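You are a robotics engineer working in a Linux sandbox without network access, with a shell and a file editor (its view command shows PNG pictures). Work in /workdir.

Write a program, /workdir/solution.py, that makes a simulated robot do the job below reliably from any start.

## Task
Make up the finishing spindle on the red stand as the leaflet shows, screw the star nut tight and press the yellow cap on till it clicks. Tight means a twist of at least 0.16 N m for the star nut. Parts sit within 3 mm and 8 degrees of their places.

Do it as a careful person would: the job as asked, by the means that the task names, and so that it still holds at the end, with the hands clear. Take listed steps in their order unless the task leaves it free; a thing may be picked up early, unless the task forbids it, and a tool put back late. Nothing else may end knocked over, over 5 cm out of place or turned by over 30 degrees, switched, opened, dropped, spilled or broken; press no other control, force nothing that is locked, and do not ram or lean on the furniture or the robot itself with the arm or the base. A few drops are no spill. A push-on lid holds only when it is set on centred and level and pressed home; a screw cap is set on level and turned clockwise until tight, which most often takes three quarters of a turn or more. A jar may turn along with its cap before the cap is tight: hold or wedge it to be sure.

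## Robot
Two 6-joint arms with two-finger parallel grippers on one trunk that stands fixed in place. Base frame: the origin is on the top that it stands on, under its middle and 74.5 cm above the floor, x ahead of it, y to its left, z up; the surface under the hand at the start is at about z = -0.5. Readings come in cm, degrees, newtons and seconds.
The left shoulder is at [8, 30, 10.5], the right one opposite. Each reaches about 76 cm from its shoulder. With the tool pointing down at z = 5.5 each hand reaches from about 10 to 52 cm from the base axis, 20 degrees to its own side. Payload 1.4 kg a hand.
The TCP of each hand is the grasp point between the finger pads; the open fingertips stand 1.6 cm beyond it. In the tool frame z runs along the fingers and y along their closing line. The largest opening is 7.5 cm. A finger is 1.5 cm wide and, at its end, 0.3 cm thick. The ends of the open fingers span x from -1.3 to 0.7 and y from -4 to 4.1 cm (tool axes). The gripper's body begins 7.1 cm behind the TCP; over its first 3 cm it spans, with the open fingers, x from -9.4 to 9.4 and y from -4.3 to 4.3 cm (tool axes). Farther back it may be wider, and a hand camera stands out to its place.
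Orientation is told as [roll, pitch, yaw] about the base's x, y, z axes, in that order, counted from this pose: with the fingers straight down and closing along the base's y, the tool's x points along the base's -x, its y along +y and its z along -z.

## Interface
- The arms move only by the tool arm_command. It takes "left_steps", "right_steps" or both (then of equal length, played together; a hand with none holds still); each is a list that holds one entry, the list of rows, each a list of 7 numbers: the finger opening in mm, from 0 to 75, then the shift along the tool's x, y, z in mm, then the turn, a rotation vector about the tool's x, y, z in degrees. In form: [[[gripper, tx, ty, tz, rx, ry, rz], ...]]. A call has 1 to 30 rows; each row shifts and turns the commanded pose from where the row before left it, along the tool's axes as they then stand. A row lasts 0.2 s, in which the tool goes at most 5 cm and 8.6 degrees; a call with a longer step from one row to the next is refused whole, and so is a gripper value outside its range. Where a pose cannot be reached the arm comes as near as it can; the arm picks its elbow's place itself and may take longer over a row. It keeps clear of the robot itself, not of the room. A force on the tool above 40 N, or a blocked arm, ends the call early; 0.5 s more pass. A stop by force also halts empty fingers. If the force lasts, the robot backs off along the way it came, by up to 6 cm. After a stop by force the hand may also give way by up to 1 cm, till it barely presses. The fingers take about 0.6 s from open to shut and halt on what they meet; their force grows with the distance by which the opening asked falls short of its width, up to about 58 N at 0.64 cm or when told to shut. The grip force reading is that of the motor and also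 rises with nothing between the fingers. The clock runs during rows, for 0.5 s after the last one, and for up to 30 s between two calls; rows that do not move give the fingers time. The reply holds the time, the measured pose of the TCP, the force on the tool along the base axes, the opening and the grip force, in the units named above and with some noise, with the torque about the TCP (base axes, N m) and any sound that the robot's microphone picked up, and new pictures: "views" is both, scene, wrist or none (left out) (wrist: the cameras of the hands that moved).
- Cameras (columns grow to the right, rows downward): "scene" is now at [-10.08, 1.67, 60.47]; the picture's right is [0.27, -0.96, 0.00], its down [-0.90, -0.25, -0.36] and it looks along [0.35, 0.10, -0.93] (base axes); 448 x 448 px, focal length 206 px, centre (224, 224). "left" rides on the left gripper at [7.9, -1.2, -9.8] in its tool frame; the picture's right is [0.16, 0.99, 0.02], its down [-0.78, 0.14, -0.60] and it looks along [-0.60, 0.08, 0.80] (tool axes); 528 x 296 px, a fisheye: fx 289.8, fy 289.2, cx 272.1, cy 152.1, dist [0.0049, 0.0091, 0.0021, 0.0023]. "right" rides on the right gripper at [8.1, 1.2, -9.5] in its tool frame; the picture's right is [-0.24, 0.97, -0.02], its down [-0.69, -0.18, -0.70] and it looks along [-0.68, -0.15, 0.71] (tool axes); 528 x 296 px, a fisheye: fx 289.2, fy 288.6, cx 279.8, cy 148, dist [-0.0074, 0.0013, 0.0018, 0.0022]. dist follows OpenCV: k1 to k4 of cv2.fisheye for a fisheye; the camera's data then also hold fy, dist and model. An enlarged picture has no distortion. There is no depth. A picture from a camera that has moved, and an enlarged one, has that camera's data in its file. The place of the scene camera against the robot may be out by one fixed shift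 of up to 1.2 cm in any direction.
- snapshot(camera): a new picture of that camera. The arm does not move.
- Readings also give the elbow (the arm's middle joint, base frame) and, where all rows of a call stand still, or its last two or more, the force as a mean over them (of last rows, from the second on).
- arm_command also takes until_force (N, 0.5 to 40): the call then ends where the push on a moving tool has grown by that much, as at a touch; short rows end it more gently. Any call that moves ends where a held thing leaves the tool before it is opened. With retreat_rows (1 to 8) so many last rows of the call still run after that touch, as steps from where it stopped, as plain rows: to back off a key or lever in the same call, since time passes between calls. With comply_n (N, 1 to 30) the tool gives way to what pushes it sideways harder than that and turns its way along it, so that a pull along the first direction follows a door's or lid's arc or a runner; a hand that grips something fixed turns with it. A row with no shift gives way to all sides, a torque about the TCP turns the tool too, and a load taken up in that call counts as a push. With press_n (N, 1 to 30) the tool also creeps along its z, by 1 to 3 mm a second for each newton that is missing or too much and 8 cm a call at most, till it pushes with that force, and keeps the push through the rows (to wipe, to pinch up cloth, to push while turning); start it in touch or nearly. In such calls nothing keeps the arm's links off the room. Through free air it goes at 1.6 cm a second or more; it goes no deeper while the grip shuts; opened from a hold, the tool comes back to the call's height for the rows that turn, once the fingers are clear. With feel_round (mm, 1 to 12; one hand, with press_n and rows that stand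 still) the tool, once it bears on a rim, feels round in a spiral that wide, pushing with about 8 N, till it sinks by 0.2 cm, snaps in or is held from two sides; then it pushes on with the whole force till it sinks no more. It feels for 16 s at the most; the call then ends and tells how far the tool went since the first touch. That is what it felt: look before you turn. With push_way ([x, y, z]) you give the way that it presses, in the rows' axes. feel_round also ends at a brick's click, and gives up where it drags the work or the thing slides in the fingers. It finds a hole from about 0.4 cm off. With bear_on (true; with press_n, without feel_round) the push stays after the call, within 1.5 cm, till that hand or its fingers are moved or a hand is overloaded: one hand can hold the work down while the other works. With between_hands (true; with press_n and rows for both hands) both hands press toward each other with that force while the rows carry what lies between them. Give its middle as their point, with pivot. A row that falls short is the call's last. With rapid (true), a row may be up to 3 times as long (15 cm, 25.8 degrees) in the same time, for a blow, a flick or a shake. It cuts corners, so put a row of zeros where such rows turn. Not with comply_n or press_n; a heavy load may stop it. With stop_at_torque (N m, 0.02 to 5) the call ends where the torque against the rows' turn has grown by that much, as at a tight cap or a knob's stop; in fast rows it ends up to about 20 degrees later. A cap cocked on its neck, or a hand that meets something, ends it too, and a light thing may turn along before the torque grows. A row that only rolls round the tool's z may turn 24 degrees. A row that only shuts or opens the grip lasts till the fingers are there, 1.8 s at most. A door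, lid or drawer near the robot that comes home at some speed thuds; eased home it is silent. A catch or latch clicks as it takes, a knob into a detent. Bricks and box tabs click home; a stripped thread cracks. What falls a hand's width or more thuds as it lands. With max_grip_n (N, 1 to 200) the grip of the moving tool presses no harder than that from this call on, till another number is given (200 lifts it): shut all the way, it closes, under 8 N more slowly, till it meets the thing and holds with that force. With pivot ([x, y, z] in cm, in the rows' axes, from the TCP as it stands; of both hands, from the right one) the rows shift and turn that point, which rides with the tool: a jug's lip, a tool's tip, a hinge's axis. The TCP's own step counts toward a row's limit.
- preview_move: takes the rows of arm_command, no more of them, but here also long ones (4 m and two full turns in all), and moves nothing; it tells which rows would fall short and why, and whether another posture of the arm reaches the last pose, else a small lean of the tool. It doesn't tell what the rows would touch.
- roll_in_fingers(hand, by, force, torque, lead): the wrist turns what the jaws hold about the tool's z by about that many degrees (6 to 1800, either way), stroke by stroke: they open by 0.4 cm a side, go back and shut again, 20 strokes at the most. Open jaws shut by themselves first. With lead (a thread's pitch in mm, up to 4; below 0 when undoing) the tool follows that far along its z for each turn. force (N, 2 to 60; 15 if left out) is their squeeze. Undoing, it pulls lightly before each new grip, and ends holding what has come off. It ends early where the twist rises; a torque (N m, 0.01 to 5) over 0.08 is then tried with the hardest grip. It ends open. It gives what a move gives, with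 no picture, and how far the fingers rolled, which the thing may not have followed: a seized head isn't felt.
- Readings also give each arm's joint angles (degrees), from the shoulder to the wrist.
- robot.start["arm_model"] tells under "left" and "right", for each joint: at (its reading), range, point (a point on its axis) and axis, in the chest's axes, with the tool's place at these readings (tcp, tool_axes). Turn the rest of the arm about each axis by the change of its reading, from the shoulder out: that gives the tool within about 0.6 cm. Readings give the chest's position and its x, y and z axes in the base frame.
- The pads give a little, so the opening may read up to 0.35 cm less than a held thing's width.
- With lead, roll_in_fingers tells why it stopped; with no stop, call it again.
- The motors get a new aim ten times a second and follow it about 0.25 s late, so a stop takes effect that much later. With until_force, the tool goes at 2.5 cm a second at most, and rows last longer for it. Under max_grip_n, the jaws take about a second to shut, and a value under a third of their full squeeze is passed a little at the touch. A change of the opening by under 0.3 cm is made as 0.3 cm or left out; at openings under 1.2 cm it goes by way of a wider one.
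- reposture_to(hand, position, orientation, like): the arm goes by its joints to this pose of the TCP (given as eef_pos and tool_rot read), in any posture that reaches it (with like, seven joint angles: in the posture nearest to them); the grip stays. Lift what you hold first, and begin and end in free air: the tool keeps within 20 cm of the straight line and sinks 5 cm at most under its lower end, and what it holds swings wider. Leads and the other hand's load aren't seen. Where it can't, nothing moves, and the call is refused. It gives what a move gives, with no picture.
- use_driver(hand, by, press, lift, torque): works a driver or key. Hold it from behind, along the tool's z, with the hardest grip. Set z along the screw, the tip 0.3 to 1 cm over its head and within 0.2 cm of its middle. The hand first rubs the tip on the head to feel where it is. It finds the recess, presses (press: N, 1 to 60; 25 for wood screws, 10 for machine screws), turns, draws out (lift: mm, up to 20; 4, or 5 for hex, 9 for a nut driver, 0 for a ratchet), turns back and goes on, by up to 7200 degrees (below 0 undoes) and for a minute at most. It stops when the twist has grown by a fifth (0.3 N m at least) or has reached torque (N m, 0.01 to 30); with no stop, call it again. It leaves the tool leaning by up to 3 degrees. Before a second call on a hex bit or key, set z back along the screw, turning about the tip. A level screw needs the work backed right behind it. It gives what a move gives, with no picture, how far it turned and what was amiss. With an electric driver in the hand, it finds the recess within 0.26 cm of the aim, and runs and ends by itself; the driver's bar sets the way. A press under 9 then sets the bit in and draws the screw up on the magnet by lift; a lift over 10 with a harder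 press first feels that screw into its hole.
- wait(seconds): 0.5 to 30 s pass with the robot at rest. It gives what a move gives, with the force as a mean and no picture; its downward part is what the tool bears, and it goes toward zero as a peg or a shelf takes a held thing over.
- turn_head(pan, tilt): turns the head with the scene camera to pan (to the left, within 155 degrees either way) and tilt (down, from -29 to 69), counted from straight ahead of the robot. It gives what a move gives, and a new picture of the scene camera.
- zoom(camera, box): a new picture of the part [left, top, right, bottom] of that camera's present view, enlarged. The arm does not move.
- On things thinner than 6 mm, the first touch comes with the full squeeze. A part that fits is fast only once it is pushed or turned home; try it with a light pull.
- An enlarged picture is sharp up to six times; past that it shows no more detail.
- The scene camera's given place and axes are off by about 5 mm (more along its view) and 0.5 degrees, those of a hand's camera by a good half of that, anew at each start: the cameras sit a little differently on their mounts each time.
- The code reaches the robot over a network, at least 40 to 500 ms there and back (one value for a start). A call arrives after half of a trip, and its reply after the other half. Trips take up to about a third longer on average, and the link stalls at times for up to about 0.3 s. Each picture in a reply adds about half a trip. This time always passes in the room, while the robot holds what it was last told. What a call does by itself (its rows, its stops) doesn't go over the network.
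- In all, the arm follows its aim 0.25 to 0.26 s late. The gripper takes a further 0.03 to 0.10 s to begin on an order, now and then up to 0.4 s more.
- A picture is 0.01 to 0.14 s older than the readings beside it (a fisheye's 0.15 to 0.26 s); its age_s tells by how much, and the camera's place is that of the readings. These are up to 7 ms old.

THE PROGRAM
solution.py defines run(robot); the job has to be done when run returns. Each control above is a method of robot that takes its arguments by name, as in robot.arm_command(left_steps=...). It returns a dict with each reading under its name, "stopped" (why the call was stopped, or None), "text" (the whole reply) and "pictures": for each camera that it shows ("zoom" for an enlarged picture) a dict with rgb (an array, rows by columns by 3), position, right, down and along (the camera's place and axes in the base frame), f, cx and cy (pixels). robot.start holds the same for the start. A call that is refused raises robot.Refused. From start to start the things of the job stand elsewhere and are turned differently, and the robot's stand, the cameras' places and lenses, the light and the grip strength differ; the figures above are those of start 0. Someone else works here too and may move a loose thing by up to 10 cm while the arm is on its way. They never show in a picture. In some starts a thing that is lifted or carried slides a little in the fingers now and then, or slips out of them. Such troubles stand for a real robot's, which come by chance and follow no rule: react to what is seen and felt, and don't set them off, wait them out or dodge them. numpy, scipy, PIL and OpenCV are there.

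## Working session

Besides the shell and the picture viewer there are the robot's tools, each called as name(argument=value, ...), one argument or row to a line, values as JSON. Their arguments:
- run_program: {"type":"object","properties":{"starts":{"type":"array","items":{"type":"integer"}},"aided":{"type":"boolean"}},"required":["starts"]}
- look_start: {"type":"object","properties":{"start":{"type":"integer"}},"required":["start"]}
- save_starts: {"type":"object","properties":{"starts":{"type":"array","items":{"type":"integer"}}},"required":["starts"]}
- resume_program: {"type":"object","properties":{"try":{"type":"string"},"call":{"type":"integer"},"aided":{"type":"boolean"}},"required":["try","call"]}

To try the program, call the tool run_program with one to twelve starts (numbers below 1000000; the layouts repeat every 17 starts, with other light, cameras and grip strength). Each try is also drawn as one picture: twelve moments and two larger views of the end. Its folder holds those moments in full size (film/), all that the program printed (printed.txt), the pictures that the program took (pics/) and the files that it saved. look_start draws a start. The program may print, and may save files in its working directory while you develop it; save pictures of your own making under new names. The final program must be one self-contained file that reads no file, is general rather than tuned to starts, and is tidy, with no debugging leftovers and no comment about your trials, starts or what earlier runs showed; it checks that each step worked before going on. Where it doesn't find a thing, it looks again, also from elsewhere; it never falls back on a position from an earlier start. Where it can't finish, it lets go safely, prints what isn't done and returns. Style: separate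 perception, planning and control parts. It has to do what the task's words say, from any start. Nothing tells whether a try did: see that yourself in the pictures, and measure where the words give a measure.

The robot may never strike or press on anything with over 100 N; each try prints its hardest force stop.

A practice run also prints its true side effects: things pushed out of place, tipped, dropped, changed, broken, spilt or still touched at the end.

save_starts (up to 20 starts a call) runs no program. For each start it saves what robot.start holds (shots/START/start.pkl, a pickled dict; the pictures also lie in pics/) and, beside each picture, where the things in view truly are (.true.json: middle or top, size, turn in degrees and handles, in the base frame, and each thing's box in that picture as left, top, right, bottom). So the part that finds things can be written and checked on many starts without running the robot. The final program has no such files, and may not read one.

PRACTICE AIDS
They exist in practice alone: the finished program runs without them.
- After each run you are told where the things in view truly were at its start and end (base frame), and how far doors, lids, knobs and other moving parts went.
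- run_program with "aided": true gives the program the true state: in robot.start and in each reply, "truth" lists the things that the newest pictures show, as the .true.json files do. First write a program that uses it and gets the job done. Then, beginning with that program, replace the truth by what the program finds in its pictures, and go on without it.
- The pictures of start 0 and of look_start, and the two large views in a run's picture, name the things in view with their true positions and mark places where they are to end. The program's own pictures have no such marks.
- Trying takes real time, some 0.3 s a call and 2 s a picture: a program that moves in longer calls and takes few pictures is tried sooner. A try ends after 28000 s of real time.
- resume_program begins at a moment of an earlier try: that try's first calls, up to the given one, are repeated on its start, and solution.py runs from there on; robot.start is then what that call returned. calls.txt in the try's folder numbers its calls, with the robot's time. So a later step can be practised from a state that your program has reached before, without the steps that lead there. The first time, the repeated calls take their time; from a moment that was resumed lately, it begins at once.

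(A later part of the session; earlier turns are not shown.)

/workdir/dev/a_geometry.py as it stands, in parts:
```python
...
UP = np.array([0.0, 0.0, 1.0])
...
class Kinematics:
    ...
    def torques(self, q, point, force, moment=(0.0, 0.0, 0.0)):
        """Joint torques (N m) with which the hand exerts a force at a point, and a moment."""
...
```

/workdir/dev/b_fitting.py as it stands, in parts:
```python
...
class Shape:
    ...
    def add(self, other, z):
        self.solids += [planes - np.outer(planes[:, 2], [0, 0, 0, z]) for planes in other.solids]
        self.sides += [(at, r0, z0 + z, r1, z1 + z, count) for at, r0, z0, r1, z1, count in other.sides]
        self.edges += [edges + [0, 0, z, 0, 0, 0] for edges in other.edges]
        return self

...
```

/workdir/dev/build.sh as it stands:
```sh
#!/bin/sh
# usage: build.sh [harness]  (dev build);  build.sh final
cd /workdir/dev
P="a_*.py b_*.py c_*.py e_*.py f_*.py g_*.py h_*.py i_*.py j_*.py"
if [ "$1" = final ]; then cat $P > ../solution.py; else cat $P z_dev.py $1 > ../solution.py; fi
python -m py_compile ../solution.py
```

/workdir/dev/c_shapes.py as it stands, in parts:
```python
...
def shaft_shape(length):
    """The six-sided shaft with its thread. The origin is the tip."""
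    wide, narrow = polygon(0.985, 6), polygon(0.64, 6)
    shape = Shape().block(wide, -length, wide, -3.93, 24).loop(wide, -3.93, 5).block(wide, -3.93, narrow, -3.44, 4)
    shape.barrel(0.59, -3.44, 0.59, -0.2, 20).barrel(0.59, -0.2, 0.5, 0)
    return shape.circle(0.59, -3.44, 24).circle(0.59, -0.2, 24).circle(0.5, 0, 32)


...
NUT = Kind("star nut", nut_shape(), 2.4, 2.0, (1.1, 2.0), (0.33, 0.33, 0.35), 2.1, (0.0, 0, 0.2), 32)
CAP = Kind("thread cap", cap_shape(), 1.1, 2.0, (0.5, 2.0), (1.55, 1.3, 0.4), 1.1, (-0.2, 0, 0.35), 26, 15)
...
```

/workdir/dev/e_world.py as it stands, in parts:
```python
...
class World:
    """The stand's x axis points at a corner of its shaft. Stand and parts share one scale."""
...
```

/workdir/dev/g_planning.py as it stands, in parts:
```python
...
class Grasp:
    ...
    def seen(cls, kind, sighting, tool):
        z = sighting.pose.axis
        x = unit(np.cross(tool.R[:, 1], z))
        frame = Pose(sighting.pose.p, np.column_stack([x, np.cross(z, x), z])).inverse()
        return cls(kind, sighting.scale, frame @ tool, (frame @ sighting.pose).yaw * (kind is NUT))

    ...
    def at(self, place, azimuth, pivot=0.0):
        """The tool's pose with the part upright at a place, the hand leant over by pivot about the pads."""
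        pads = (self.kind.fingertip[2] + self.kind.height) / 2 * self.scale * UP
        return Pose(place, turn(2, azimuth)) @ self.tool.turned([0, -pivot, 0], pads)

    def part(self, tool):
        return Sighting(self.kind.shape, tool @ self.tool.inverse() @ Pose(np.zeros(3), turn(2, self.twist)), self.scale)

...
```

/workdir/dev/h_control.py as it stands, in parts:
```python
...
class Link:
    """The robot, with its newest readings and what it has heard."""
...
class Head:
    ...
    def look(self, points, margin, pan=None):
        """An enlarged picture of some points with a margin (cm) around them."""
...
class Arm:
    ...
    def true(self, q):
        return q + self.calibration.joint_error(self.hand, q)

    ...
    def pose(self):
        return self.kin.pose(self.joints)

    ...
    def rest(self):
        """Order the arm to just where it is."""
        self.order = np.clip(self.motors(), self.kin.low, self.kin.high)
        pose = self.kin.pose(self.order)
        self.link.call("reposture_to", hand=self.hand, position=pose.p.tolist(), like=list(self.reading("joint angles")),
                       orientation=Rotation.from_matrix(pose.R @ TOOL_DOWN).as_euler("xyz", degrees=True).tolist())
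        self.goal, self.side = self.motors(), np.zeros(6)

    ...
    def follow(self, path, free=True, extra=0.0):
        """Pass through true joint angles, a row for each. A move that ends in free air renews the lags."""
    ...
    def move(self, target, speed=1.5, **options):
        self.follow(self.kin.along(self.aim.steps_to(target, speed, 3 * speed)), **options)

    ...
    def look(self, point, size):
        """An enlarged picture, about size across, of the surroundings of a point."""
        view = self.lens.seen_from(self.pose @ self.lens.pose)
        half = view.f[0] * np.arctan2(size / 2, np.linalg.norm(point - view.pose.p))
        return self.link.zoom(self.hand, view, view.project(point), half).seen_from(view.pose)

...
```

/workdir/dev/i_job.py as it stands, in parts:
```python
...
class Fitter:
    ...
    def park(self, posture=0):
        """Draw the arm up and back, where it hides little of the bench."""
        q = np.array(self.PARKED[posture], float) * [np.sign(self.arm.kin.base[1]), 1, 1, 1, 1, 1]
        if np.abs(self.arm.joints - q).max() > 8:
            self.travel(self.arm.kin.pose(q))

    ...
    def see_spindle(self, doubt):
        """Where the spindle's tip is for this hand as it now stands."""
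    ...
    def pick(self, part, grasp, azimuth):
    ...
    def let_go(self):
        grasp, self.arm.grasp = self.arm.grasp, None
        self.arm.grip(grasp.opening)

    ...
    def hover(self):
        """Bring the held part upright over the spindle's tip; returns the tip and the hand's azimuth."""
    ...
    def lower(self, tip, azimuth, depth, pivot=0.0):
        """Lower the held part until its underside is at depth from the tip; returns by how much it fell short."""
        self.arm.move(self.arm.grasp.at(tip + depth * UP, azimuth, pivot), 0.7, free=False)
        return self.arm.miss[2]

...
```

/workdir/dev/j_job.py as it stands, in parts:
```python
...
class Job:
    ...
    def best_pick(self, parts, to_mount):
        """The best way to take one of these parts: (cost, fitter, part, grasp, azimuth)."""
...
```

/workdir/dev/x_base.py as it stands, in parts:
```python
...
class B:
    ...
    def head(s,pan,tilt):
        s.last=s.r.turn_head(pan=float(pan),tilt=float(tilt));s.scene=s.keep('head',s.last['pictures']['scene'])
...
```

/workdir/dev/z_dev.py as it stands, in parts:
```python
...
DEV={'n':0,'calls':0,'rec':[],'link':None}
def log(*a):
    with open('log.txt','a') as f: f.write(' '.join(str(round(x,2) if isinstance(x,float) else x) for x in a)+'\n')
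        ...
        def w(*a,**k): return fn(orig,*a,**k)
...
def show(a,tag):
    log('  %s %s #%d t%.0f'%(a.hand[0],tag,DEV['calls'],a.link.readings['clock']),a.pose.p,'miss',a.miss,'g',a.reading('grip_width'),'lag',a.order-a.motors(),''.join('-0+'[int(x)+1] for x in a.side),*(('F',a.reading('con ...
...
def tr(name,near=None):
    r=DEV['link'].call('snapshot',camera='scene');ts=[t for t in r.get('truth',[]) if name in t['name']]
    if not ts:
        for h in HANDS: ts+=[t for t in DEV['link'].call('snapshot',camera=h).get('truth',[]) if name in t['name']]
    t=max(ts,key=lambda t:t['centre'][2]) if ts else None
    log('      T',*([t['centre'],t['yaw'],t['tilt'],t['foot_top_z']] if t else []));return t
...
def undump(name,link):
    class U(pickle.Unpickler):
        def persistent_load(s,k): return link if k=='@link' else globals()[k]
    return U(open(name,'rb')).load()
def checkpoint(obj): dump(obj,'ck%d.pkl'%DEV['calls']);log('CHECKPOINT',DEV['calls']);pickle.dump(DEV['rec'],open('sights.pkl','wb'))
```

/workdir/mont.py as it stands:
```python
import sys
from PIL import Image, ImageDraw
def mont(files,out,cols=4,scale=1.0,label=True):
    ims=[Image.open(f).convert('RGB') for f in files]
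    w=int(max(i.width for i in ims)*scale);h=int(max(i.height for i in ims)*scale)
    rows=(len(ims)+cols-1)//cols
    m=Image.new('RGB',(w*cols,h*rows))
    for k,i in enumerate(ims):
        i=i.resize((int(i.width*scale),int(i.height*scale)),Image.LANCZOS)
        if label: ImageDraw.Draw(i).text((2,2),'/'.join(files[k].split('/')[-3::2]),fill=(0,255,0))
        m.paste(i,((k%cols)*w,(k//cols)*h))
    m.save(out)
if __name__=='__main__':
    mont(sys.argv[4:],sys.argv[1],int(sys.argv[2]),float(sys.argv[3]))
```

```bash
cd /workdir && cat runs/026_start14/log.txt | sed 's/miss.* g / g /' | cut -c1-180 | grep -v "^    ~\|^  File" | head -70
```

```text
  l grip #284 t572 [ 25.74 -11.11  20.7 ]  g 5.67 lag [0.66 0.1  1.17 0.2  1.08 1.17] ++-+++ F [-8.5, 10.1, -9.3] M [0.01, -0.15, 0.11]
  l move #285 t575 [ 25.75 -11.09  20.64]  g 5.67 lag [-0.49  0.89 -0.41  1.32 -1.11 -0.86] -+-+-- F [-2.1, 8.1, -5.1] M [-0.13, -0.02, -0.17]
  l grip #286 t578 [ 25.69 -11.11  20.64]  g 3.8 lag [-0.41  0.9  -0.43  1.3  -0.98 -0.44] -+-+-- F [-0.7, 4.8, -0.1] M [-0.11, 0.05, -0.11]
FORCE 8
  l move #287 t580 [ 25.75 -11.06  20.68]  g 3.8 lag [ 0.31 -1.48  1.68 -1.54  1.62  2.  ] 00+-++ F [2.0, -8.2, 6.1] M [0.06, 0.02, 0.29]
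  step 1 lag [0.03 0.12 1.45]
  l move #288 t581 [ 25.72 -11.08  20.68]  g 3.8 lag [ 0.67 -2.17  1.68 -1.53  1.95  2.44] +-+-++ F [4.4, -10.7, 6.8] M [0.1, 0.05, 0.34]
  step 2 lag [0.   0.05 1.88]
  l move #289 t583 [ 25.76 -11.1   20.69]  g 3.82 lag [ 0.68 -2.31  1.93 -1.67  2.05  2.34] +-+-++ F [3.7, -10.3, 5.8] M [0.14, 0.0, 0.3]
  step 3 lag [ 0.11 -0.04  1.83]
  l move #290 t584 [ 25.81 -11.11  20.68]  g 3.82 lag [ 0.46 -2.39  2.05 -1.68  1.48  1.96] +-+-++ F [3.8, -12.1, 6.7] M [0.15, 0.03, 0.32]
  step 4 lag [0.03 0.25 1.43]
  l move #291 t586 [ 25.86 -11.14  20.68]  g 3.82 lag [ 0.58 -2.27  1.76 -1.33  2.03  2.42] +-+-++ F [3.8, -11.6, 7.2] M [0.15, 0.03, 0.36]
  step 6 lag [-0.07 -0.04  1.99]
  l move #292 t588 [ 25.91 -11.17  20.67]  g 3.83 lag [ 0.58 -1.91  1.07 -0.61  2.08  2.33] +-+-++ F [0.0, -4.7, 0.6] M [0.15, -0.03, 0.34]
  step 8 lag [-0.35 -0.26  1.95]
  l move #293 t589 [ 26.02 -11.27  20.7 ]  g 3.82 lag [ 0.42 -2.2   1.55 -0.67  1.82  2.3 ] +-+-++ F [1.9, -6.4, 2.0] M [0.15, -0.04, 0.37]
  step 11 lag [-0.5  -0.09  1.94]
  l move #294 t590 [ 26.08 -11.35  20.74]  g 3.82 lag [ 0.48 -2.25  1.63 -0.48  1.91  1.85] +-+-++ F [3.5, -8.7, 4.8] M [0.17, 0.01, 0.32]
  step 14 lag [-0.51 -0.45  1.55]
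  l move #295 t592 [ 26.18 -11.45  20.78]  g 3.78 lag [ 0.44 -1.16  0.76  1.13  1.9   1.92] +000++ F [0.3, -2.8, -0.3] M [0.13, 0.0, 0.31]
  step 18 lag [-0.8  -0.55  1.65]
      T [25.1, -11.0, 19.0] -45.0 0 [18.1, 19.9]
  l grip #297 t594 [ 26.   -11.56  20.79]  g 5.67 lag [ 0.41 -1.01  0.51  1.39  0.88  1.03] +000++ F [2.1, -7.1, 3.6] M [-0.03, -0.06, 0.11]
  l move #298 t596 [ 25.51 -11.17  20.32]  g 5.67 lag [-0.18  0.42  0.05  0.6  -0.87 -0.54] -+-+-- F [-3.3, 10.7, -7.2] M [-0.1, 0.02, -0.14]
  l grip #299 t598 [ 25.61 -11.08  20.29]  g 3.85 lag [-0.22  0.43 -0.02  0.55 -0.51 -0.39] -+-+-- F [-1.7, 8.9, -0.7] M [-0.07, 0.03, -0.1]
FORCE 14
  l move #300 t600 [ 25.66 -11.01  20.34]  g 3.85 lag [ 0.6  -1.96  1.66 -1.92  2.07  2.23] 00+-++ F [2.2, -9.4, 7.1] M [0.04, 0.01, 0.32]
  step 1 lag [0.82 0.16 1.65]
  l move #301 t601 [ 25.63 -11.03  20.33]  g 3.85 lag [ 0.82 -2.71  1.95 -2.17  2.18  2.55] +-+-++ F [-0.6, -3.9, 1.0] M [0.15, -0.09, 0.46]
  step 2 lag [0.88 0.27 1.92]
  l move #302 t603 [ 25.63 -11.02  20.35]  g 3.85 lag [ 0.81 -2.85  2.24 -2.41  2.11  2.34] +-+-++ F [2.4, -10.5, 6.6] M [0.18, -0.21, 0.44]
  step 3 lag [1.02 0.29 1.73]
  l move #303 t604 [ 25.65 -11.01  20.35]  g 3.85 lag [ 0.77 -2.67  1.94 -2.15  2.07  2.43] +-+-++ F [1.7, -11.5, 6.8] M [0.16, -0.17, 0.46]
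  step 4 lag [0.87 0.32 1.83]
  l move #304 t606 [ 25.64 -11.01  20.36]  g 3.87 lag [ 0.68 -2.7   2.02 -2.25  2.06  3.43] +-+-++ F [2.4, -9.6, 5.1] M [0.16, -0.05, 0.57]
  step 6 lag [0.62 0.8  2.77]
  l move #305 t607 [ 25.67 -11.03  20.35]  g 3.91 lag [ 0.64 -2.9   2.34 -2.44  2.13  3.87] +-+-++ F [1.7, -10.0, 3.8] M [0.19, -0.06, 0.64]
  step 8 lag [0.64 1.01 3.22]
  l move #306 t609 [ 25.77 -11.12  20.36]  g 4.0 lag [ 0.56 -2.78  2.05 -1.86  1.89  3.22] +-+-++ F [3.3, -11.4, 5.0] M [0.16, -0.04, 0.55]
  step 11 lag [0.44 0.79 2.63]
  l move #307 t611 [ 25.84 -11.19  20.38]  g 4.03 lag [ 0.47 -2.84  2.12 -1.68  1.77  3.31] +-+-++ F [3.8, -11.2, 6.9] M [0.23, -0.05, 0.65]
  step 14 lag [0.26 0.88 2.72]
  l move #308 t613 [ 25.87 -11.31  20.36]  g 4.1 lag [ 0.68 -1.96  1.49 -0.5   2.33  3.8 ] +000++ F [-0.6, -1.6, -0.6] M [0.19, 0.05, 0.6]
  step 18 lag [0.2  0.63 3.23]
      T [25.1, -11.0, 19.0] -47.0 0 [18.1, 19.9]
  l grip #310 t615 [ 25.83 -11.33  20.37]  g 5.71 lag [ 0.6  -1.89  1.4  -0.42  1.32  1.29] +000++ F [-0.3, -2.9, 0.9] M [0.01, -0.04, 0.16]
Traceback (most recent call last):
<run_path>.Trouble: a pose is beyond the left arm's reach
```

```bash
cd /workdir/dev && cat > x6.py <<'E'
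def run(robot):
    link=Link(robot);DEV['link']=link;DEV['calls']=310;DEV['F']=True
    World.seat=property(lambda s:s.tip-3.5*UP)
    try:
        j,f,tip,az,d=undump('/workdir/runs/025_start14/ck283.pkl',link);a=f.arm;g=a.grasp;d=-3.0;w=j.world
        a.opening=g.opening;a.rest();a.grasp=None;a.move(g.at(tip+1*UP,az,10));f.park()
        p=[p for p in w.loose if p.kind is CAP];c,f,*pk=j.best_pick(p,True);f.pick(*pk);a=f.arm
        global spindle_shape
        spindle_shape=lambda st:shaft_shape(12).add(NUT.shape,-3.35)
        tip,az=f.hover();tr('thread cap');checkpoint((j,f,tip,az));g=a.grasp
        for d in (.3,-.3,-.7,-1.1,-1.5):
            f.lower(tip,az,d);tr('thread cap')
        checkpoint((j,f,tip,az));q=a.joints
        for n in (3,6,9,12,16,20,24,28):
            a.follow(q[None],free=False,extra=a.kin.torques(q,tip+UP,-n*UP)/a.STIFFNESS);show(a,'press %d'%n);tr('thread cap')
            if any('click' in s for s in link.sounds): break
        checkpoint((j,f,tip,az))
    except Exception: log(traceback.format_exc())
E
./build.sh x6.py
```

```text
(no output)
```

resume_program(
  try="026_start14",
  call=310,
  aided=true,
)

```text
start 14: the program ran to its end; ended at 662 s after 24 calls; force stops 0; side effects: spindle cap is still touched; picture: runs/027_start14/film.png
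truly, at the start (base frame, cm): spindle flange middle [21.7, 9.5, 0.2], turned -131.0 degrees; scouring drum middle [19.3, -24.8, 1.6], turned -97.0 degrees; short spacer middle [15.1, -4.5, 0.5], turned -149.0 degrees; bristle wheel middle [35.0, 40.1, 1.6], turned -24.0 degrees; long spacer middle [38.9, 4.4, 0.9], turned 116.0 degrees; calico mop middle [26.3, -57.1, 1.6], turned -132.0 degrees; spindle flange middle [35.8, -25.2, 0.2], turned 112.0 degrees; star nut middle [34.6, 24.1, 0.8], turned 128.0 degrees; thread cap middle [12.5, -14.6, 0.8], turned 131.0 degrees; spindle leaflet middle [54.2, -5.2, 13.0], turned -100.0 degrees; burnishing wax tin middle [63.5, -55.0, 3.1], turned -149.0 degrees; sandal footbed middle [36.6, 65.6, 2.8], turned -1.0 degrees
truly, at the end (base frame, cm): spindle flange middle [21.7, 9.5, 0.2], turned -131.0 degrees; scouring drum middle [19.3, -24.8, 1.6], turned -97.0 degrees; short spacer middle [15.1, -4.5, 0.5], turned -149.0 degrees; bristle wheel middle [35.0, 40.1, 1.6], turned -24.0 degrees; long spacer middle [38.9, 4.4, 0.9], turned 116.0 degrees; calico mop middle [26.3, -57.1, 1.6], turned -132.0 degrees; spindle flange middle [35.8, -25.2, 0.2], turned 112.0 degrees; star nut middle [25.1, -11.0, 19.0], turned -47.0 degrees; thread cap middle [24.8, -11.2, 23.9], turned 146.0 degrees; spindle leaflet middle [54.2, -5.2, 13.0], turned -100.0 degrees
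```

```bash
cd /workdir && cat runs/027_start14/log.txt | sed 's/ lag.*[-+0]\{6\}//' | cut -c1-180 | grep -v "^    ~\|^  File\|cal " | head -70; python mont.py pics/m.png 4 0.55 runs/027_start14/s*.jpg
```

```text
  l move #312 t618 [ 25.57 -10.57  24.75] miss [-0.08  0.36  0.28] g 5.71 F [5.2, -7.3, 6.1] M [0.1, 0.07, -0.11]
  l swing #314 t624 [31.52 34.7  35.71] miss [-0.47  0.12  0.43] g 5.71 F [1.4, -4.5, 4.9] M [-0.1, 0.11, 0.15]
    < 315 preview_move every row is in reach
   best_pick True 2.39 left [ 13.24 -14.9   -0.37] tilt 38.0 az -80.84
  l swing #318 t635 [ 12.58 -11.86   8.13] miss [-0.14 -0.15  0.08] g 3.82 F [0.9, 0.8, 4.3] M [0.18, 0.07, -0.09]
    sight 1 #319 off [-0.42 -0.06  0.32] lean [0.44 1.04] yaw -0.0 (-0.0) sup 0.89
  l move #320 t638 [ 12.65 -13.69   3.73] miss [ 0.    0.33 -0.18] g 3.82 F [1.1, 3.5, 1.5] M [0.12, 0.06, -0.11]
    sight 2 #321 off [-0.07  0.07  0.08] lean [0.36 0.88] yaw -0.1 (-0.0) sup 0.86
  l move #322 t640 [ 12.61 -13.57   2.69] miss [ 0.06  0.25 -0.18] g 3.82 F [0.2, 1.4, 2.8] M [0.12, 0.01, -0.08]
  l settle #327 t647 [ 12.49 -13.76   2.78] miss [-0.07  0.06 -0.08] g 3.82 F [-0.5, 2.8, -4.7] M [-0.12, -0.1, 0.1]
  l move #328 t649 [ 12.49 -13.82   2.11] miss [-0.06 -0.    0.05] g 3.82 F [0.1, -0.8, 4.0] M [0.16, -0.03, 0.1]
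  l grip #329 t651 [ 12.44 -13.82   2.11] miss [-0.11 -0.    0.05] g 1.94 F [-0.3, 1.7, 3.5] M [0.13, -0.04, 0.07]
  l move #330 t653 [ 12.51 -13.91   4.56] miss [-0.05 -0.1  -0.5 ] g 1.94 F [-0.5, -1.1, -5.0] M [-0.11, -0.1, 0.06]
    sight 3 #331 off [-0.01  0.04 -0.08] lean [ 0.29 -0.37] yaw -80.9 (-0.0) sup 0.73
    held tilt 37.5 twist 0.0 tip [-0.14  0.    0.41] roll 0.0
  l swing #333 t661 [ 25.1 -10.5  25. ] miss [-0.23 -0.17 -0.26] g 1.94 F [-5.6, 9.0, -8.5] M [-0.12, -0.06, 0.03]
    sight 4 #334 off [-0.11  0.19  0.09] lean [-0.48  1.1 ] yaw -0.5 (1.2) sup 0.33
Traceback (most recent call last):
<run_path>.Trouble: the hand's camera does not make out the spindle
```

View /workdir/pics/m.png

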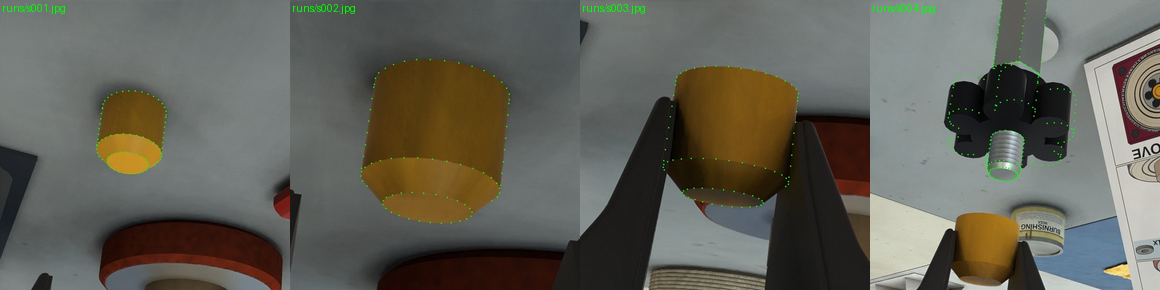

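```bash
cd /workdir/dev && sed -i 's/        global spindle_shape/        global spindle_shape;w.stack=[NUT]/' x6.py && ./build.sh x6.py
```

```text
(no output)
```

resume_program(
  try="026_start14",
  call=310,
  aided=true,
)

```text
start 14: the program ran to its end; ended at 699 s after 58 calls; force stops 0; side effects: spindle nut is still touched; spindle cap is still touched; picture: runs/028_start14/film.png
truly, at the start (base frame, cm): spindle flange middle [21.7, 9.5, 0.2], turned -131.0 degrees; scouring drum middle [19.3, -24.8, 1.6], turned -97.0 degrees; short spacer middle [15.1, -4.5, 0.5], turned -149.0 degrees; bristle wheel middle [35.0, 40.1, 1.6], turned -24.0 degrees; long spacer middle [38.9, 4.4, 0.9], turned 116.0 degrees; calico mop middle [26.3, -57.1, 1.6], turned -132.0 degrees; spindle flange middle [35.8, -25.2, 0.2], turned 112.0 degrees; star nut middle [34.6, 24.1, 0.8], turned 128.0 degrees; thread cap middle [12.5, -14.6, 0.8], turned 131.0 degrees; spindle leaflet middle [54.2, -5.2, 13.0], turned -100.0 degrees; burnishing wax tin middle [63.5, -55.0, 3.1], turned -149.0 degrees; sandal footbed middle [36.6, 65.6, 2.8], turned -1.0 degrees
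truly, at the end (base frame, cm): spindle flange middle [21.7, 9.5, 0.2], turned -131.0 degrees; scouring drum middle [19.3, -24.8, 1.6], turned -97.0 degrees; short spacer middle [15.1, -4.5, 0.5], turned -149.0 degrees; bristle wheel middle [35.0, 40.1, 1.6], turned -24.0 degrees; long spacer middle [38.9, 4.4, 0.9], turned 116.0 degrees; calico mop middle [26.3, -57.1, 1.6], turned -132.0 degrees; spindle flange middle [35.8, -25.2, 0.2], turned 112.0 degrees; star nut middle [25.1, -11.0, 19.0], turned -47.0 degrees; thread cap middle [25.2, -10.8, 22.1], turned 147.0 degrees; spindle leaflet middle [54.2, -5.2, 13.0], turned -100.0 degrees
```

```bash
cd /workdir && cat runs/028_start14/log.txt | sed 's/ lag.*[-+0]\{6\}//' | cut -c1-180 | grep -v "^    ~\|^  File\|cal " | tail -n +17; ls runs/028_start14/film | tail -4
```

```text
    sight 4 #329 off [-0.05  0.07  0.05] lean [-0.29 -0.06] yaw 12.2 (-16.1) sup 0.57
  l move #330 t657 [ 25.21 -10.25  25.69] miss [-0.09  0.09  0.12] g 1.94 F [4.4, -10.1, 6.6] M [-0.09, 0.01, -0.05]
    sight 5 #331 off [0.05 0.13 0.09] lean [-0.05  0.3 ] yaw 12.0 (-16.4) sup 0.55
    sight 6 #332 off [-0.01 -0.   -0.12] lean [ 1.   -1.58] yaw -64.5 (-0.0) sup 0.71
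    held tilt 39.5 twist 0.0 tip [-0.1   0.01  0.82] roll 0.5
  l move #333 t660 [ 25.34 -10.14  24.56] miss [ 0.02  0.05 -0.14] g 1.94 F [4.6, -9.5, 8.4] M [0.1, 0.16, 0.02]
  l settle #341 t671 [ 25.53 -10.15  24.6 ] miss [ 0.21  0.05 -0.11] g 1.94 F [-2.0, 3.5, -3.5] M [-0.07, -0.04, 0.09]
      T [25.3, -10.8, 23.1] 147.0 0 [22.2, 24.1]
CHECKPOINT 342
  l move #343 t673 [ 25.5  -10.15  24.  ] miss [ 0.18  0.04 -0.  ] g 1.94 F [3.7, -10.1, 7.2] M [0.15, 0.01, 0.06]
      T [25.3, -10.9, 22.5] 147.0 1 [21.5, 23.4]
  l move #345 t675 [ 25.51 -10.15  23.62] miss [0.19 0.05 0.21] g 1.94 F [4.1, -7.9, 7.3] M [0.16, 0.06, 0.11]
      T [25.3, -10.9, 22.1] 147.0 0 [21.2, 23.1]
  l move #347 t677 [ 25.47 -10.19  23.6 ] miss [0.15 0.01 0.6 ] g 1.94 F [3.1, -8.2, 6.2] M [0.12, 0.02, 0.08]
      T [25.3, -11.0, 22.1] 147.0 1 [21.2, 23.1]
  l move #349 t679 [ 25.5  -10.2   23.58] miss [ 0.18 -0.01  0.98] g 1.94 F [3.9, -7.7, 7.6] M [0.17, 0.02, 0.09]
      T [25.4, -11.0, 22.1] 147.0 2 [21.2, 23.1]
  l move #351 t682 [ 25.56 -10.29  23.56] miss [ 0.24 -0.09  1.35] g 1.94 F [3.3, -6.9, 7.8] M [0.13, 0.05, 0.06]
      T [25.4, -11.1, 22.1] 147.0 1 [21.2, 23.1]
CHECKPOINT 352
  l press 3 #353 t684 [ 25.56 -10.3   23.52] miss [-0.01 -0.01 -0.04] g 1.94 F [-1.8, 2.3, -4.4] M [-0.1, -0.04, 0.05]
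      T [25.4, -11.1, 22.1] 147.0 1 [21.2, 23.1]
  l press 6 #355 t686 [ 25.55 -10.27  23.48] miss [-0.02  0.02 -0.08] g 1.94 F [-1.9, -0.8, 0.5] M [-0.11, -0.07, 0.04]
      T [25.4, -11.1, 22.1] 147.0 1 [21.2, 23.1]
  l press 9 #357 t688 [ 25.58 -10.26  23.38] miss [ 0.01  0.03 -0.18] g 1.94 F [-0.8, -3.3, 5.6] M [-0.16, -0.09, 0.07]
      T [25.4, -11.1, 22.1] 147.0 1 [21.2, 23.1]
  l press 12 #359 t690 [ 25.54 -10.23  23.31] miss [-0.02  0.06 -0.26] g 1.94 F [-1.1, -0.2, 4.1] M [-0.18, -0.12, 0.0]
      T [25.4, -11.1, 22.1] 147.0 0 [21.2, 23.1]
  l press 16 #361 t692 [ 25.54 -10.04  23.11] miss [-0.03  0.24 -0.45] g 1.94 F [-2.1, 0.8, 8.1] M [-0.16, -0.15, 0.04]
      T [25.4, -11.1, 22.1] 147.0 2 [21.1, 23.1]
  l press 20 #363 t694 [25.55 -9.94 22.91] miss [-0.02  0.34 -0.65] g 1.94 F [0.4, -2.0, 15.3] M [-0.28, -0.12, 0.03]
      T [25.4, -11.0, 22.1] 148.0 3 [21.1, 23.1]
  l press 24 #365 t696 [25.51 -9.85 22.73] miss [-0.05  0.43 -0.83] g 1.96 F [0.7, -1.1, 15.3] M [-0.4, -0.17, 0.02]
      T [25.4, -11.0, 22.1] 148.0 6 [21.0, 23.2]
  l press 28 #367 t698 [25.15 -9.29 20.85] miss [-0.42  1.   -2.72] g 1.94 F [0.2, -1.6, 14.5] M [-0.36, -0.31, 0.03]
      T [25.2, -10.8, 22.1] 147.0 0 [21.2, 23.1]
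CHECKPOINT 368
08_692s.png
09_694s.png
10_699s.png
11_699s.png
```

View /workdir/runs/028_start14/film.png

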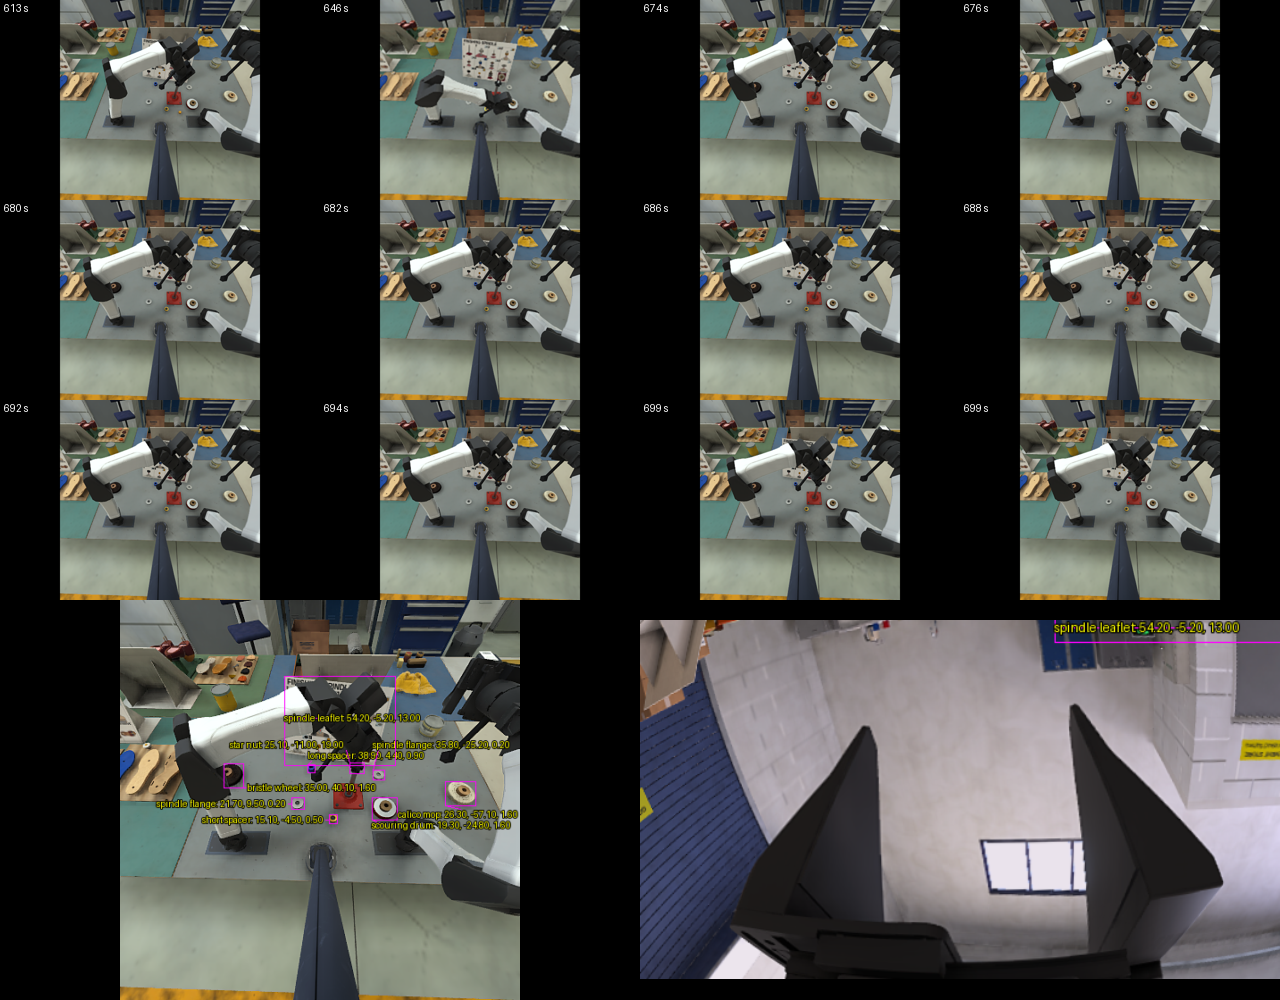

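```bash
cd /workdir/dev && cat > x6.py <<'E'
def run(robot):
    link=Link(robot);DEV['link']=link;DEV['calls']=342;DEV['F']=True
    World.seat=property(lambda s:s.tip-3.5*UP)
    try:
        global spindle_shape
        spindle_shape=lambda st:shaft_shape(12).add(NUT.shape,-3.45)
        j,f,tip,az=undump('/workdir/runs/028_start14/ck342.pkl',link);a=f.arm;g=a.grasp;w=j.world;log(a.joints)
        off=np.zeros(3);rng=np.random.default_rng(0)
        for i in range(24):
            a.move(g.at(tip+off+.7*UP,az),.3);m0=a.miss+off
            a.move(g.at(tip+off+.3*UP,az),.2);m1=a.miss+off
            f.lower(tip+off,az,-.5);m=a.miss+off;c=g.part(a.pose).pose.p-tip
            log('TRIAL',i,'off',off[:2],m0[:2],m1[:2],m,'cap',c,'IN' if m[2]<.2 else '');tr('thread cap');checkpoint((j,f,tip,az))
            if i%6==0: f.see_spindle(.5) if 0 else a.look(tip,5)
            off[:2]-=.6*m[:2]+rng.normal(0,.05,2)*(i>8)
    except Exception: log(traceback.format_exc())
E
./build.sh x6.py
```

```text
(no output)
```

resume_program(
  try="028_start14",
  call=342,
  aided=true,
)

```text
start 14: the program ran to its end; ended at 826 s after 100 calls; force stops 0; side effects: spindle cap is still touched; picture: runs/029_start14/film.png
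truly, at the start (base frame, cm): spindle flange middle [21.7, 9.5, 0.2], turned -131.0 degrees; scouring drum middle [19.3, -24.8, 1.6], turned -97.0 degrees; short spacer middle [15.1, -4.5, 0.5], turned -149.0 degrees; bristle wheel middle [35.0, 40.1, 1.6], turned -24.0 degrees; long spacer middle [38.9, 4.4, 0.9], turned 116.0 degrees; calico mop middle [26.3, -57.1, 1.6], turned -132.0 degrees; spindle flange middle [35.8, -25.2, 0.2], turned 112.0 degrees; star nut middle [34.6, 24.1, 0.8], turned 128.0 degrees; thread cap middle [12.5, -14.6, 0.8], turned 131.0 degrees; spindle leaflet middle [54.2, -5.2, 13.0], turned -100.0 degrees; burnishing wax tin middle [63.5, -55.0, 3.1], turned -149.0 degrees; sandal footbed middle [36.6, 65.6, 2.8], turned -1.0 degrees
truly, at the end (base frame, cm): spindle flange middle [21.7, 9.5, 0.2], turned -131.0 degrees; scouring drum middle [19.3, -24.8, 1.6], turned -97.0 degrees; short spacer middle [15.1, -4.5, 0.5], turned -149.0 degrees; bristle wheel middle [35.0, 40.1, 1.6], turned -24.0 degrees; long spacer middle [38.9, 4.4, 0.9], turned 116.0 degrees; calico mop middle [26.3, -57.1, 1.6], turned -132.0 degrees; spindle flange middle [35.8, -25.2, 0.2], turned 112.0 degrees; star nut middle [25.1, -11.0, 19.0], turned -47.0 degrees; thread cap middle [25.2, -10.8, 22.1], turned 147.0 degrees; spindle leaflet middle [54.2, -5.2, 13.0], turned -100.0 degrees
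```

```bash
cd /workdir && head -1 runs/029_start14/log.txt; grep -h "TRIAL\|  T \|<" runs/029_start14/log.txt | paste - - | cut -c1-200; ls runs/029_start14/pics | grep zoom.png
```

```text
[-64.26  16.82  63.18  60.71  -0.65   0.34]
TRIAL 0 off [0. 0.] [0.18 0.05] [ 0.15 -0.05] [0.09 0.06 0.31] cap [ 0.09  0.06 -0.19] 	      T [25.3, -10.8, 22.1] 147.0 2 [21.2, 23.1]
TRIAL 1 off [-0.05 -0.04] [-0.01  0.29] [0.   0.27] [ 0.18 -0.12  0.29] cap [ 0.2  -0.16 -0.19] 	      T [25.4, -11.0, 22.1] 147.0 1 [21.2, 23.1]
TRIAL 2 off [-0.16  0.04] [-0.14  0.08] [-0.16 -0.09] [-0.16 -0.1  -0.32] cap [-0.16 -0.1  -0.82] IN	      T [25.0, -11.0, 21.5] 147.0 0 [20.5, 22.4]
TRIAL 3 off [-0.06  0.1 ] [-0.13 -0.02] [-0.03  0.08] [-0.05  0.15  0.28] cap [-0.04  0.12 -0.21] 	      T [25.0, -10.8, 22.1] 147.0 1 [21.2, 23.1]
TRIAL 4 off [-0.03  0.01] [ 0.   -0.03] [ 0.07 -0.1 ] [-0.06  0.14  0.3 ] cap [-0.04  0.12 -0.19] 	      T [25.0, -10.8, 22.1] 147.0 1 [21.2, 23.1]
TRIAL 5 off [ 0.   -0.07] [-0.03  0.05] [-0.03  0.15] [ 0.06 -0.04  0.19] cap [ 0.06 -0.05 -0.31] IN	      T [25.1, -11.0, 22.0] 147.0 0 [21.1, 22.9]
TRIAL 6 off [-0.03 -0.05] [0.02 0.03] [-0.11  0.07] [ 0.08 -0.13 -0.14] cap [ 0.08 -0.13 -0.63] IN	      T [25.1, -11.1, 21.7] 147.0 0 [20.7, 22.6]
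TRIAL 7 off [-0.08  0.03] [ 0.03 -0.01] [ 0.05 -0.08] [0.05 0.   0.18] cap [ 0.06 -0.02 -0.3 ] IN	      T [25.1, -11.0, 22.0] 147.0 1 [21.1, 23.0]
TRIAL 8 off [-0.11  0.03] [-0.04  0.05] [-0.1  -0.04] [-0.14  0.03  0.28] cap [-0.13  0.   -0.21] 	      T [25.0, -10.9, 22.1] 147.0 1 [21.2, 23.1]
TRIAL 9 off [-0.02  0.01] [-0.08  0.08] [0.01 0.  ] [-0.02 -0.02  0.23] cap [-0.02 -0.03 -0.26] 	      T [25.1, -10.9, 22.1] 147.0 1 [21.1, 23.0]
TRIAL 10 off [-0.03 -0.03] [ 0.04 -0.09] [0.02 0.02] [ 0.03 -0.07 -0.04] cap [ 0.03 -0.06 -0.54] IN	      T [25.1, -11.0, 21.8] 147.0 0 [20.9, 22.7]
TRIAL 11 off [-0.04 -0.06] [-0.03  0.1 ] [-0.11  0.1 ] [-0.03 -0.06 -0.12] cap [-0.03 -0.05 -0.61] IN	      T [25.1, -11.0, 21.7] 147.0 0 [20.8, 22.7]
TRIAL 12 off [ 0.01 -0.04] [ 0.03 -0.2 ] [ 0.13 -0.31] [-0.01 -0.03  0.19] cap [-0.01 -0.04 -0.3 ] IN	      T [25.1, -11.0, 22.0] 147.0 0 [21.1, 23.0]
TRIAL 13 off [-0.03 -0.03] [-0.04  0.06] [-0.05  0.14] [-0.03  0.08  0.22] cap [-0.03  0.05 -0.26] 	      T [25.0, -10.9, 22.1] 147.0 1 [21.2, 23.1]
TRIAL 14 off [ 0.03 -0.02] [ 0.08 -0.01] [ 0.08 -0.04] [0.07 0.05 0.24] cap [ 0.09  0.02 -0.25] 	      T [25.1, -10.9, 22.1] 147.0 2 [21.2, 23.1]
TRIAL 15 off [ 0.01 -0.06] [ 0.09 -0.03] [0.   0.06] [ 0.07 -0.05  0.21] cap [ 0.08 -0.07 -0.28] 	      T [25.2, -11.0, 22.1] 147.0 1 [21.1, 23.0]
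TRIAL 16 off [ 0.02 -0.02] [ 0.08 -0.06] [ 0.1  -0.07] [ 0.09 -0.    0.22] cap [ 0.09 -0.   -0.27] 	      T [25.1, -10.9, 22.1] 147.0 1 [21.2, 23.1]
TRIAL 17 off [-0.03 -0.05] [-0.06  0.09] [-0.01 -0.08] [ 0.01 -0.08  0.16] cap [ 0.02 -0.09 -0.34] IN	      T [25.1, -11.0, 22.1] 147.0 1 [21.1, 23.0]
TRIAL 18 off [-0.05 -0.02] [-0.03 -0.07] [-0.05 -0.  ] [ 0.01 -0.06  0.14] cap [ 0.01 -0.07 -0.35] IN	      T [25.1, -11.0, 22.1] 147.0 1 [21.1, 23.0]
TRIAL 19 off [-0.03  0.02] [ 0.08 -0.1 ] [0.09 0.06] [0.05 0.05 0.16] cap [ 0.06  0.03 -0.33] IN	      T [25.1, -10.9, 22.1] 147.0 2 [21.1, 23.1]
TRIAL 20 off [-0.09 -0.08] [-0.06  0.06] [-0.17 -0.11] [-0.18 -0.09  0.2 ] cap [-0.19 -0.09 -0.29] 	      T [24.9, -11.0, 22.1] 147.0 2 [21.1, 23.1]
TRIAL 21 off [ 0.07 -0.11] [ 0.01 -0.18] [ 0.23 -0.18] [ 0.14 -0.04  0.22] cap [ 0.14 -0.05 -0.27] 	      T [25.2, -11.0, 22.1] 147.0 2 [21.2, 23.1]
TRIAL 22 off [-0.07 -0.12] [-0.06 -0.04] [-0.26 -0.03] [-0.17 -0.26  0.24] cap [-0.18 -0.27 -0.25] 	      T [24.9, -11.2, 22.1] 147.0 1 [21.2, 23.1]
TRIAL 23 off [0.02 0.05] [ 0.16 -0.03] [0.13 0.06] [0.05 0.08 0.21] cap [ 0.05  0.07 -0.28] 	      T [25.2, -10.8, 22.1] 147.0 1 [21.2, 23.1]
403_zoom.png
428_zoom.png
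453_zoom.png
478_zoom.png
```

```bash
cd /workdir/dev && grep -A2 "TRIAL 2 " ../runs/029_start14/log.txt | tail -1 && cat > x6.py <<'E'
def run(robot):
    link=Link(robot);DEV['link']=link;DEV['calls']=355;DEV['F']=True
    World.seat=property(lambda s:s.tip-3.5*UP)
    try:
        global spindle_shape
        spindle_shape=lambda st:shaft_shape(12).add(NUT.shape,-3.45)
        j,f,tip,az=undump('/workdir/runs/029_start14/ck355.pkl',link);a=f.arm;g=a.grasp;w=j.world;log(a.joints)
        tip=tip+[-.03,-.08,0]
        for d in (-1.2,-1.6,-2.0): f.lower(tip,az,d);tr('thread cap')
        q=a.true(a.goal);a.look(tip,7)
        for n in (3,6,9,12,15,18,21,24,28):
            a.follow(q[None],free=False,extra=a.kin.torques(q,tip,-n*UP)/a.STIFFNESS);show(a,'press %d'%n);tr('thread cap')
            if any('click' in s for s in link.sounds): break
        a.rest();show(a,'rest');tr('thread cap');checkpoint((j,f,tip,az))
        f.let_go();a.move(g.at(tip+3*UP,az));tr('thread cap');a.look(tip,7);f.park();j.surveyor.head.look([tip],5,0)
        checkpoint((j,f,tip,az))
    except Exception: log(traceback.format_exc())
E
./build.sh x6.py
```

```text
CHECKPOINT 355
```

resume_program(
  try="029_start14",
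  call=355,
  aided=true,
)

```text
start 14: the program ran to its end; ended at 731 s after 34 calls; force stops 0; side effects: none; picture: runs/030_start14/film.png
truly, at the start (base frame, cm): spindle flange middle [21.7, 9.5, 0.2], turned -131.0 degrees; scouring drum middle [19.3, -24.8, 1.6], turned -97.0 degrees; short spacer middle [15.1, -4.5, 0.5], turned -149.0 degrees; bristle wheel middle [35.0, 40.1, 1.6], turned -24.0 degrees; long spacer middle [38.9, 4.4, 0.9], turned 116.0 degrees; calico mop middle [26.3, -57.1, 1.6], turned -132.0 degrees; spindle flange middle [35.8, -25.2, 0.2], turned 112.0 degrees; star nut middle [34.6, 24.1, 0.8], turned 128.0 degrees; thread cap middle [12.5, -14.6, 0.8], turned 131.0 degrees; spindle leaflet middle [54.2, -5.2, 13.0], turned -100.0 degrees; burnishing wax tin middle [63.5, -55.0, 3.1], turned -149.0 degrees; sandal footbed middle [36.6, 65.6, 2.8], turned -1.0 degrees
truly, at the end (base frame, cm): spindle flange middle [21.7, 9.5, 0.2], turned -131.0 degrees; scouring drum middle [19.3, -24.8, 1.6], turned -97.0 degrees; short spacer middle [15.1, -4.5, 0.5], turned -149.0 degrees; bristle wheel middle [35.0, 40.1, 1.6], turned -24.0 degrees; long spacer middle [38.9, 4.4, 0.9], turned 116.0 degrees; calico mop middle [26.3, -57.1, 1.6], turned -132.0 degrees; spindle flange middle [35.8, -25.2, 0.2], turned 112.0 degrees; star nut middle [25.1, -11.0, 19.0], turned -47.0 degrees; thread cap middle [25.1, -11.0, 21.1], turned 146.0 degrees
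```

```bash
cd /workdir && cat runs/030_start14/log.txt | sed 's/ lag.*[-+0]\{6\}//' | cut -c1-180 | grep -v "^    ~\|^  File\|cal "; python mont.py pics/m.png 3 0.8 runs/030_start14/pics/*zoom.png
```

```text
[-64.77  15.25  69.37  55.98  -0.6    0.27]
  l move #356 t692 [ 25.24 -10.36  22.6 ] miss [-0.05 -0.08  0.1 ] g 1.94 F [3.7, -6.0, 4.8] M [0.13, 0.03, -0.02]
      T [25.1, -11.1, 21.2] 147.0 0 [20.3, 22.2]
  l move #358 t694 [ 25.24 -10.33  22.59] miss [-0.06 -0.06  0.49] g 1.94 F [3.7, -8.0, 7.1] M [0.12, 0.07, 0.03]
      T [25.1, -11.1, 21.2] 147.0 1 [20.3, 22.2]
  l move #360 t696 [ 25.23 -10.32  22.57] miss [-0.06 -0.04  0.87] g 1.94 F [3.8, -6.5, 7.5] M [0.11, 0.12, -0.04]
      T [25.0, -11.1, 21.2] 147.0 1 [20.3, 22.2]
  l press 3 #363 t699 [ 25.23 -10.31  22.49] miss [-0.06 -0.03  0.78] g 1.94 F [1.8, -4.0, 7.6] M [0.07, 0.06, 0.01]
      T [25.0, -11.1, 21.2] 147.0 1 [20.3, 22.2]
  l press 6 #365 t701 [ 25.22 -10.26  22.4 ] miss [-0.07  0.01  0.69] g 1.94 F [2.5, -6.2, 11.6] M [0.13, 0.04, 0.0]
      T [25.0, -11.1, 21.2] 147.0 1 [20.3, 22.2]
  l press 9 #367 t703 [ 25.27 -10.23  22.3 ] miss [-0.02  0.04  0.6 ] g 1.94 F [1.8, -3.7, 13.9] M [0.08, -0.05, 0.01]
      T [25.0, -11.1, 21.2] 147.0 1 [20.3, 22.2]
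  l press 12 #369 t705 [ 25.21 -10.2   22.2 ] miss [-0.08  0.07  0.5 ] g 1.94 F [1.6, -2.7, 14.6] M [-0.05, -0.04, 0.0]
      T [25.1, -11.1, 21.2] 147.0 0 [20.3, 22.1]
    < 371 arm_command heard: snap
  l press 15 #371 t707 [25.21 -9.99 21.6 ] miss [-0.08  0.28 -0.11] g 1.96 F [0.7, -3.4, 16.1] M [-0.04, -0.13, -0.01]
      T [25.1, -11.0, 21.1] 146.0 0 [20.2, 22.0]
  l press 18 #373 t710 [25.23 -9.93 21.46] miss [-0.06  0.34 -0.25] g 1.96 F [-1.1, -3.0, 16.7] M [-0.07, -0.16, 0.08]
      T [25.1, -11.0, 21.1] 146.0 0 [20.2, 22.0]
  l press 21 #375 t712 [25.23 -9.87 21.24] miss [-0.06  0.41 -0.46] g 1.96 F [-0.4, -1.0, 18.9] M [-0.1, -0.28, 0.03]
      T [25.1, -11.0, 21.1] 146.0 0 [20.2, 22.0]
  l press 24 #377 t714 [25.2  -9.82 20.61] miss [-0.1   0.46 -1.1 ] g 1.98 F [-0.7, 1.3, 16.3] M [-0.38, -0.15, 0.01]
      T [25.1, -11.0, 21.1] 146.0 0 [20.2, 22.0]
  l press 28 #379 t716 [25.23 -9.84 20.24] miss [-0.07  0.43 -1.46] g 1.98 F [0.8, -1.2, 21.0] M [-0.44, -0.21, 0.01]
      T [25.1, -11.0, 21.1] 146.0 0 [20.2, 22.0]
  l rest #381 t718 [ 25.21 -10.21  21.45] miss [0. 0. 0.] g 1.96 F [-1.7, 2.8, 0.6] M [0.01, 0.13, 0.07]
      T [25.1, -11.0, 21.1] 146.0 0 [20.2, 22.0]
CHECKPOINT 382
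  l grip #383 t720 [ 25.31 -10.2   21.53] miss [0.1  0.01 0.09] g 3.87 F [-0.3, 2.7, 0.2] M [-0.09, 0.02, 0.04]
  l move #384 t722 [ 25.4  -10.27  26.88] miss [0.11 0.   0.18] g 3.87 F [-6.1, 9.1, -9.8] M [-0.09, -0.1, 0.06]
      T [25.1, -11.0, 21.1] 146.0 0 [20.2, 22.0]
  l swing #388 t730 [31.51 34.3  35.57] miss [-0.48 -0.29  0.29] g 3.87 F [0.7, -4.5, 5.7] M [-0.05, 0.15, 0.13]
CHECKPOINT 389
```

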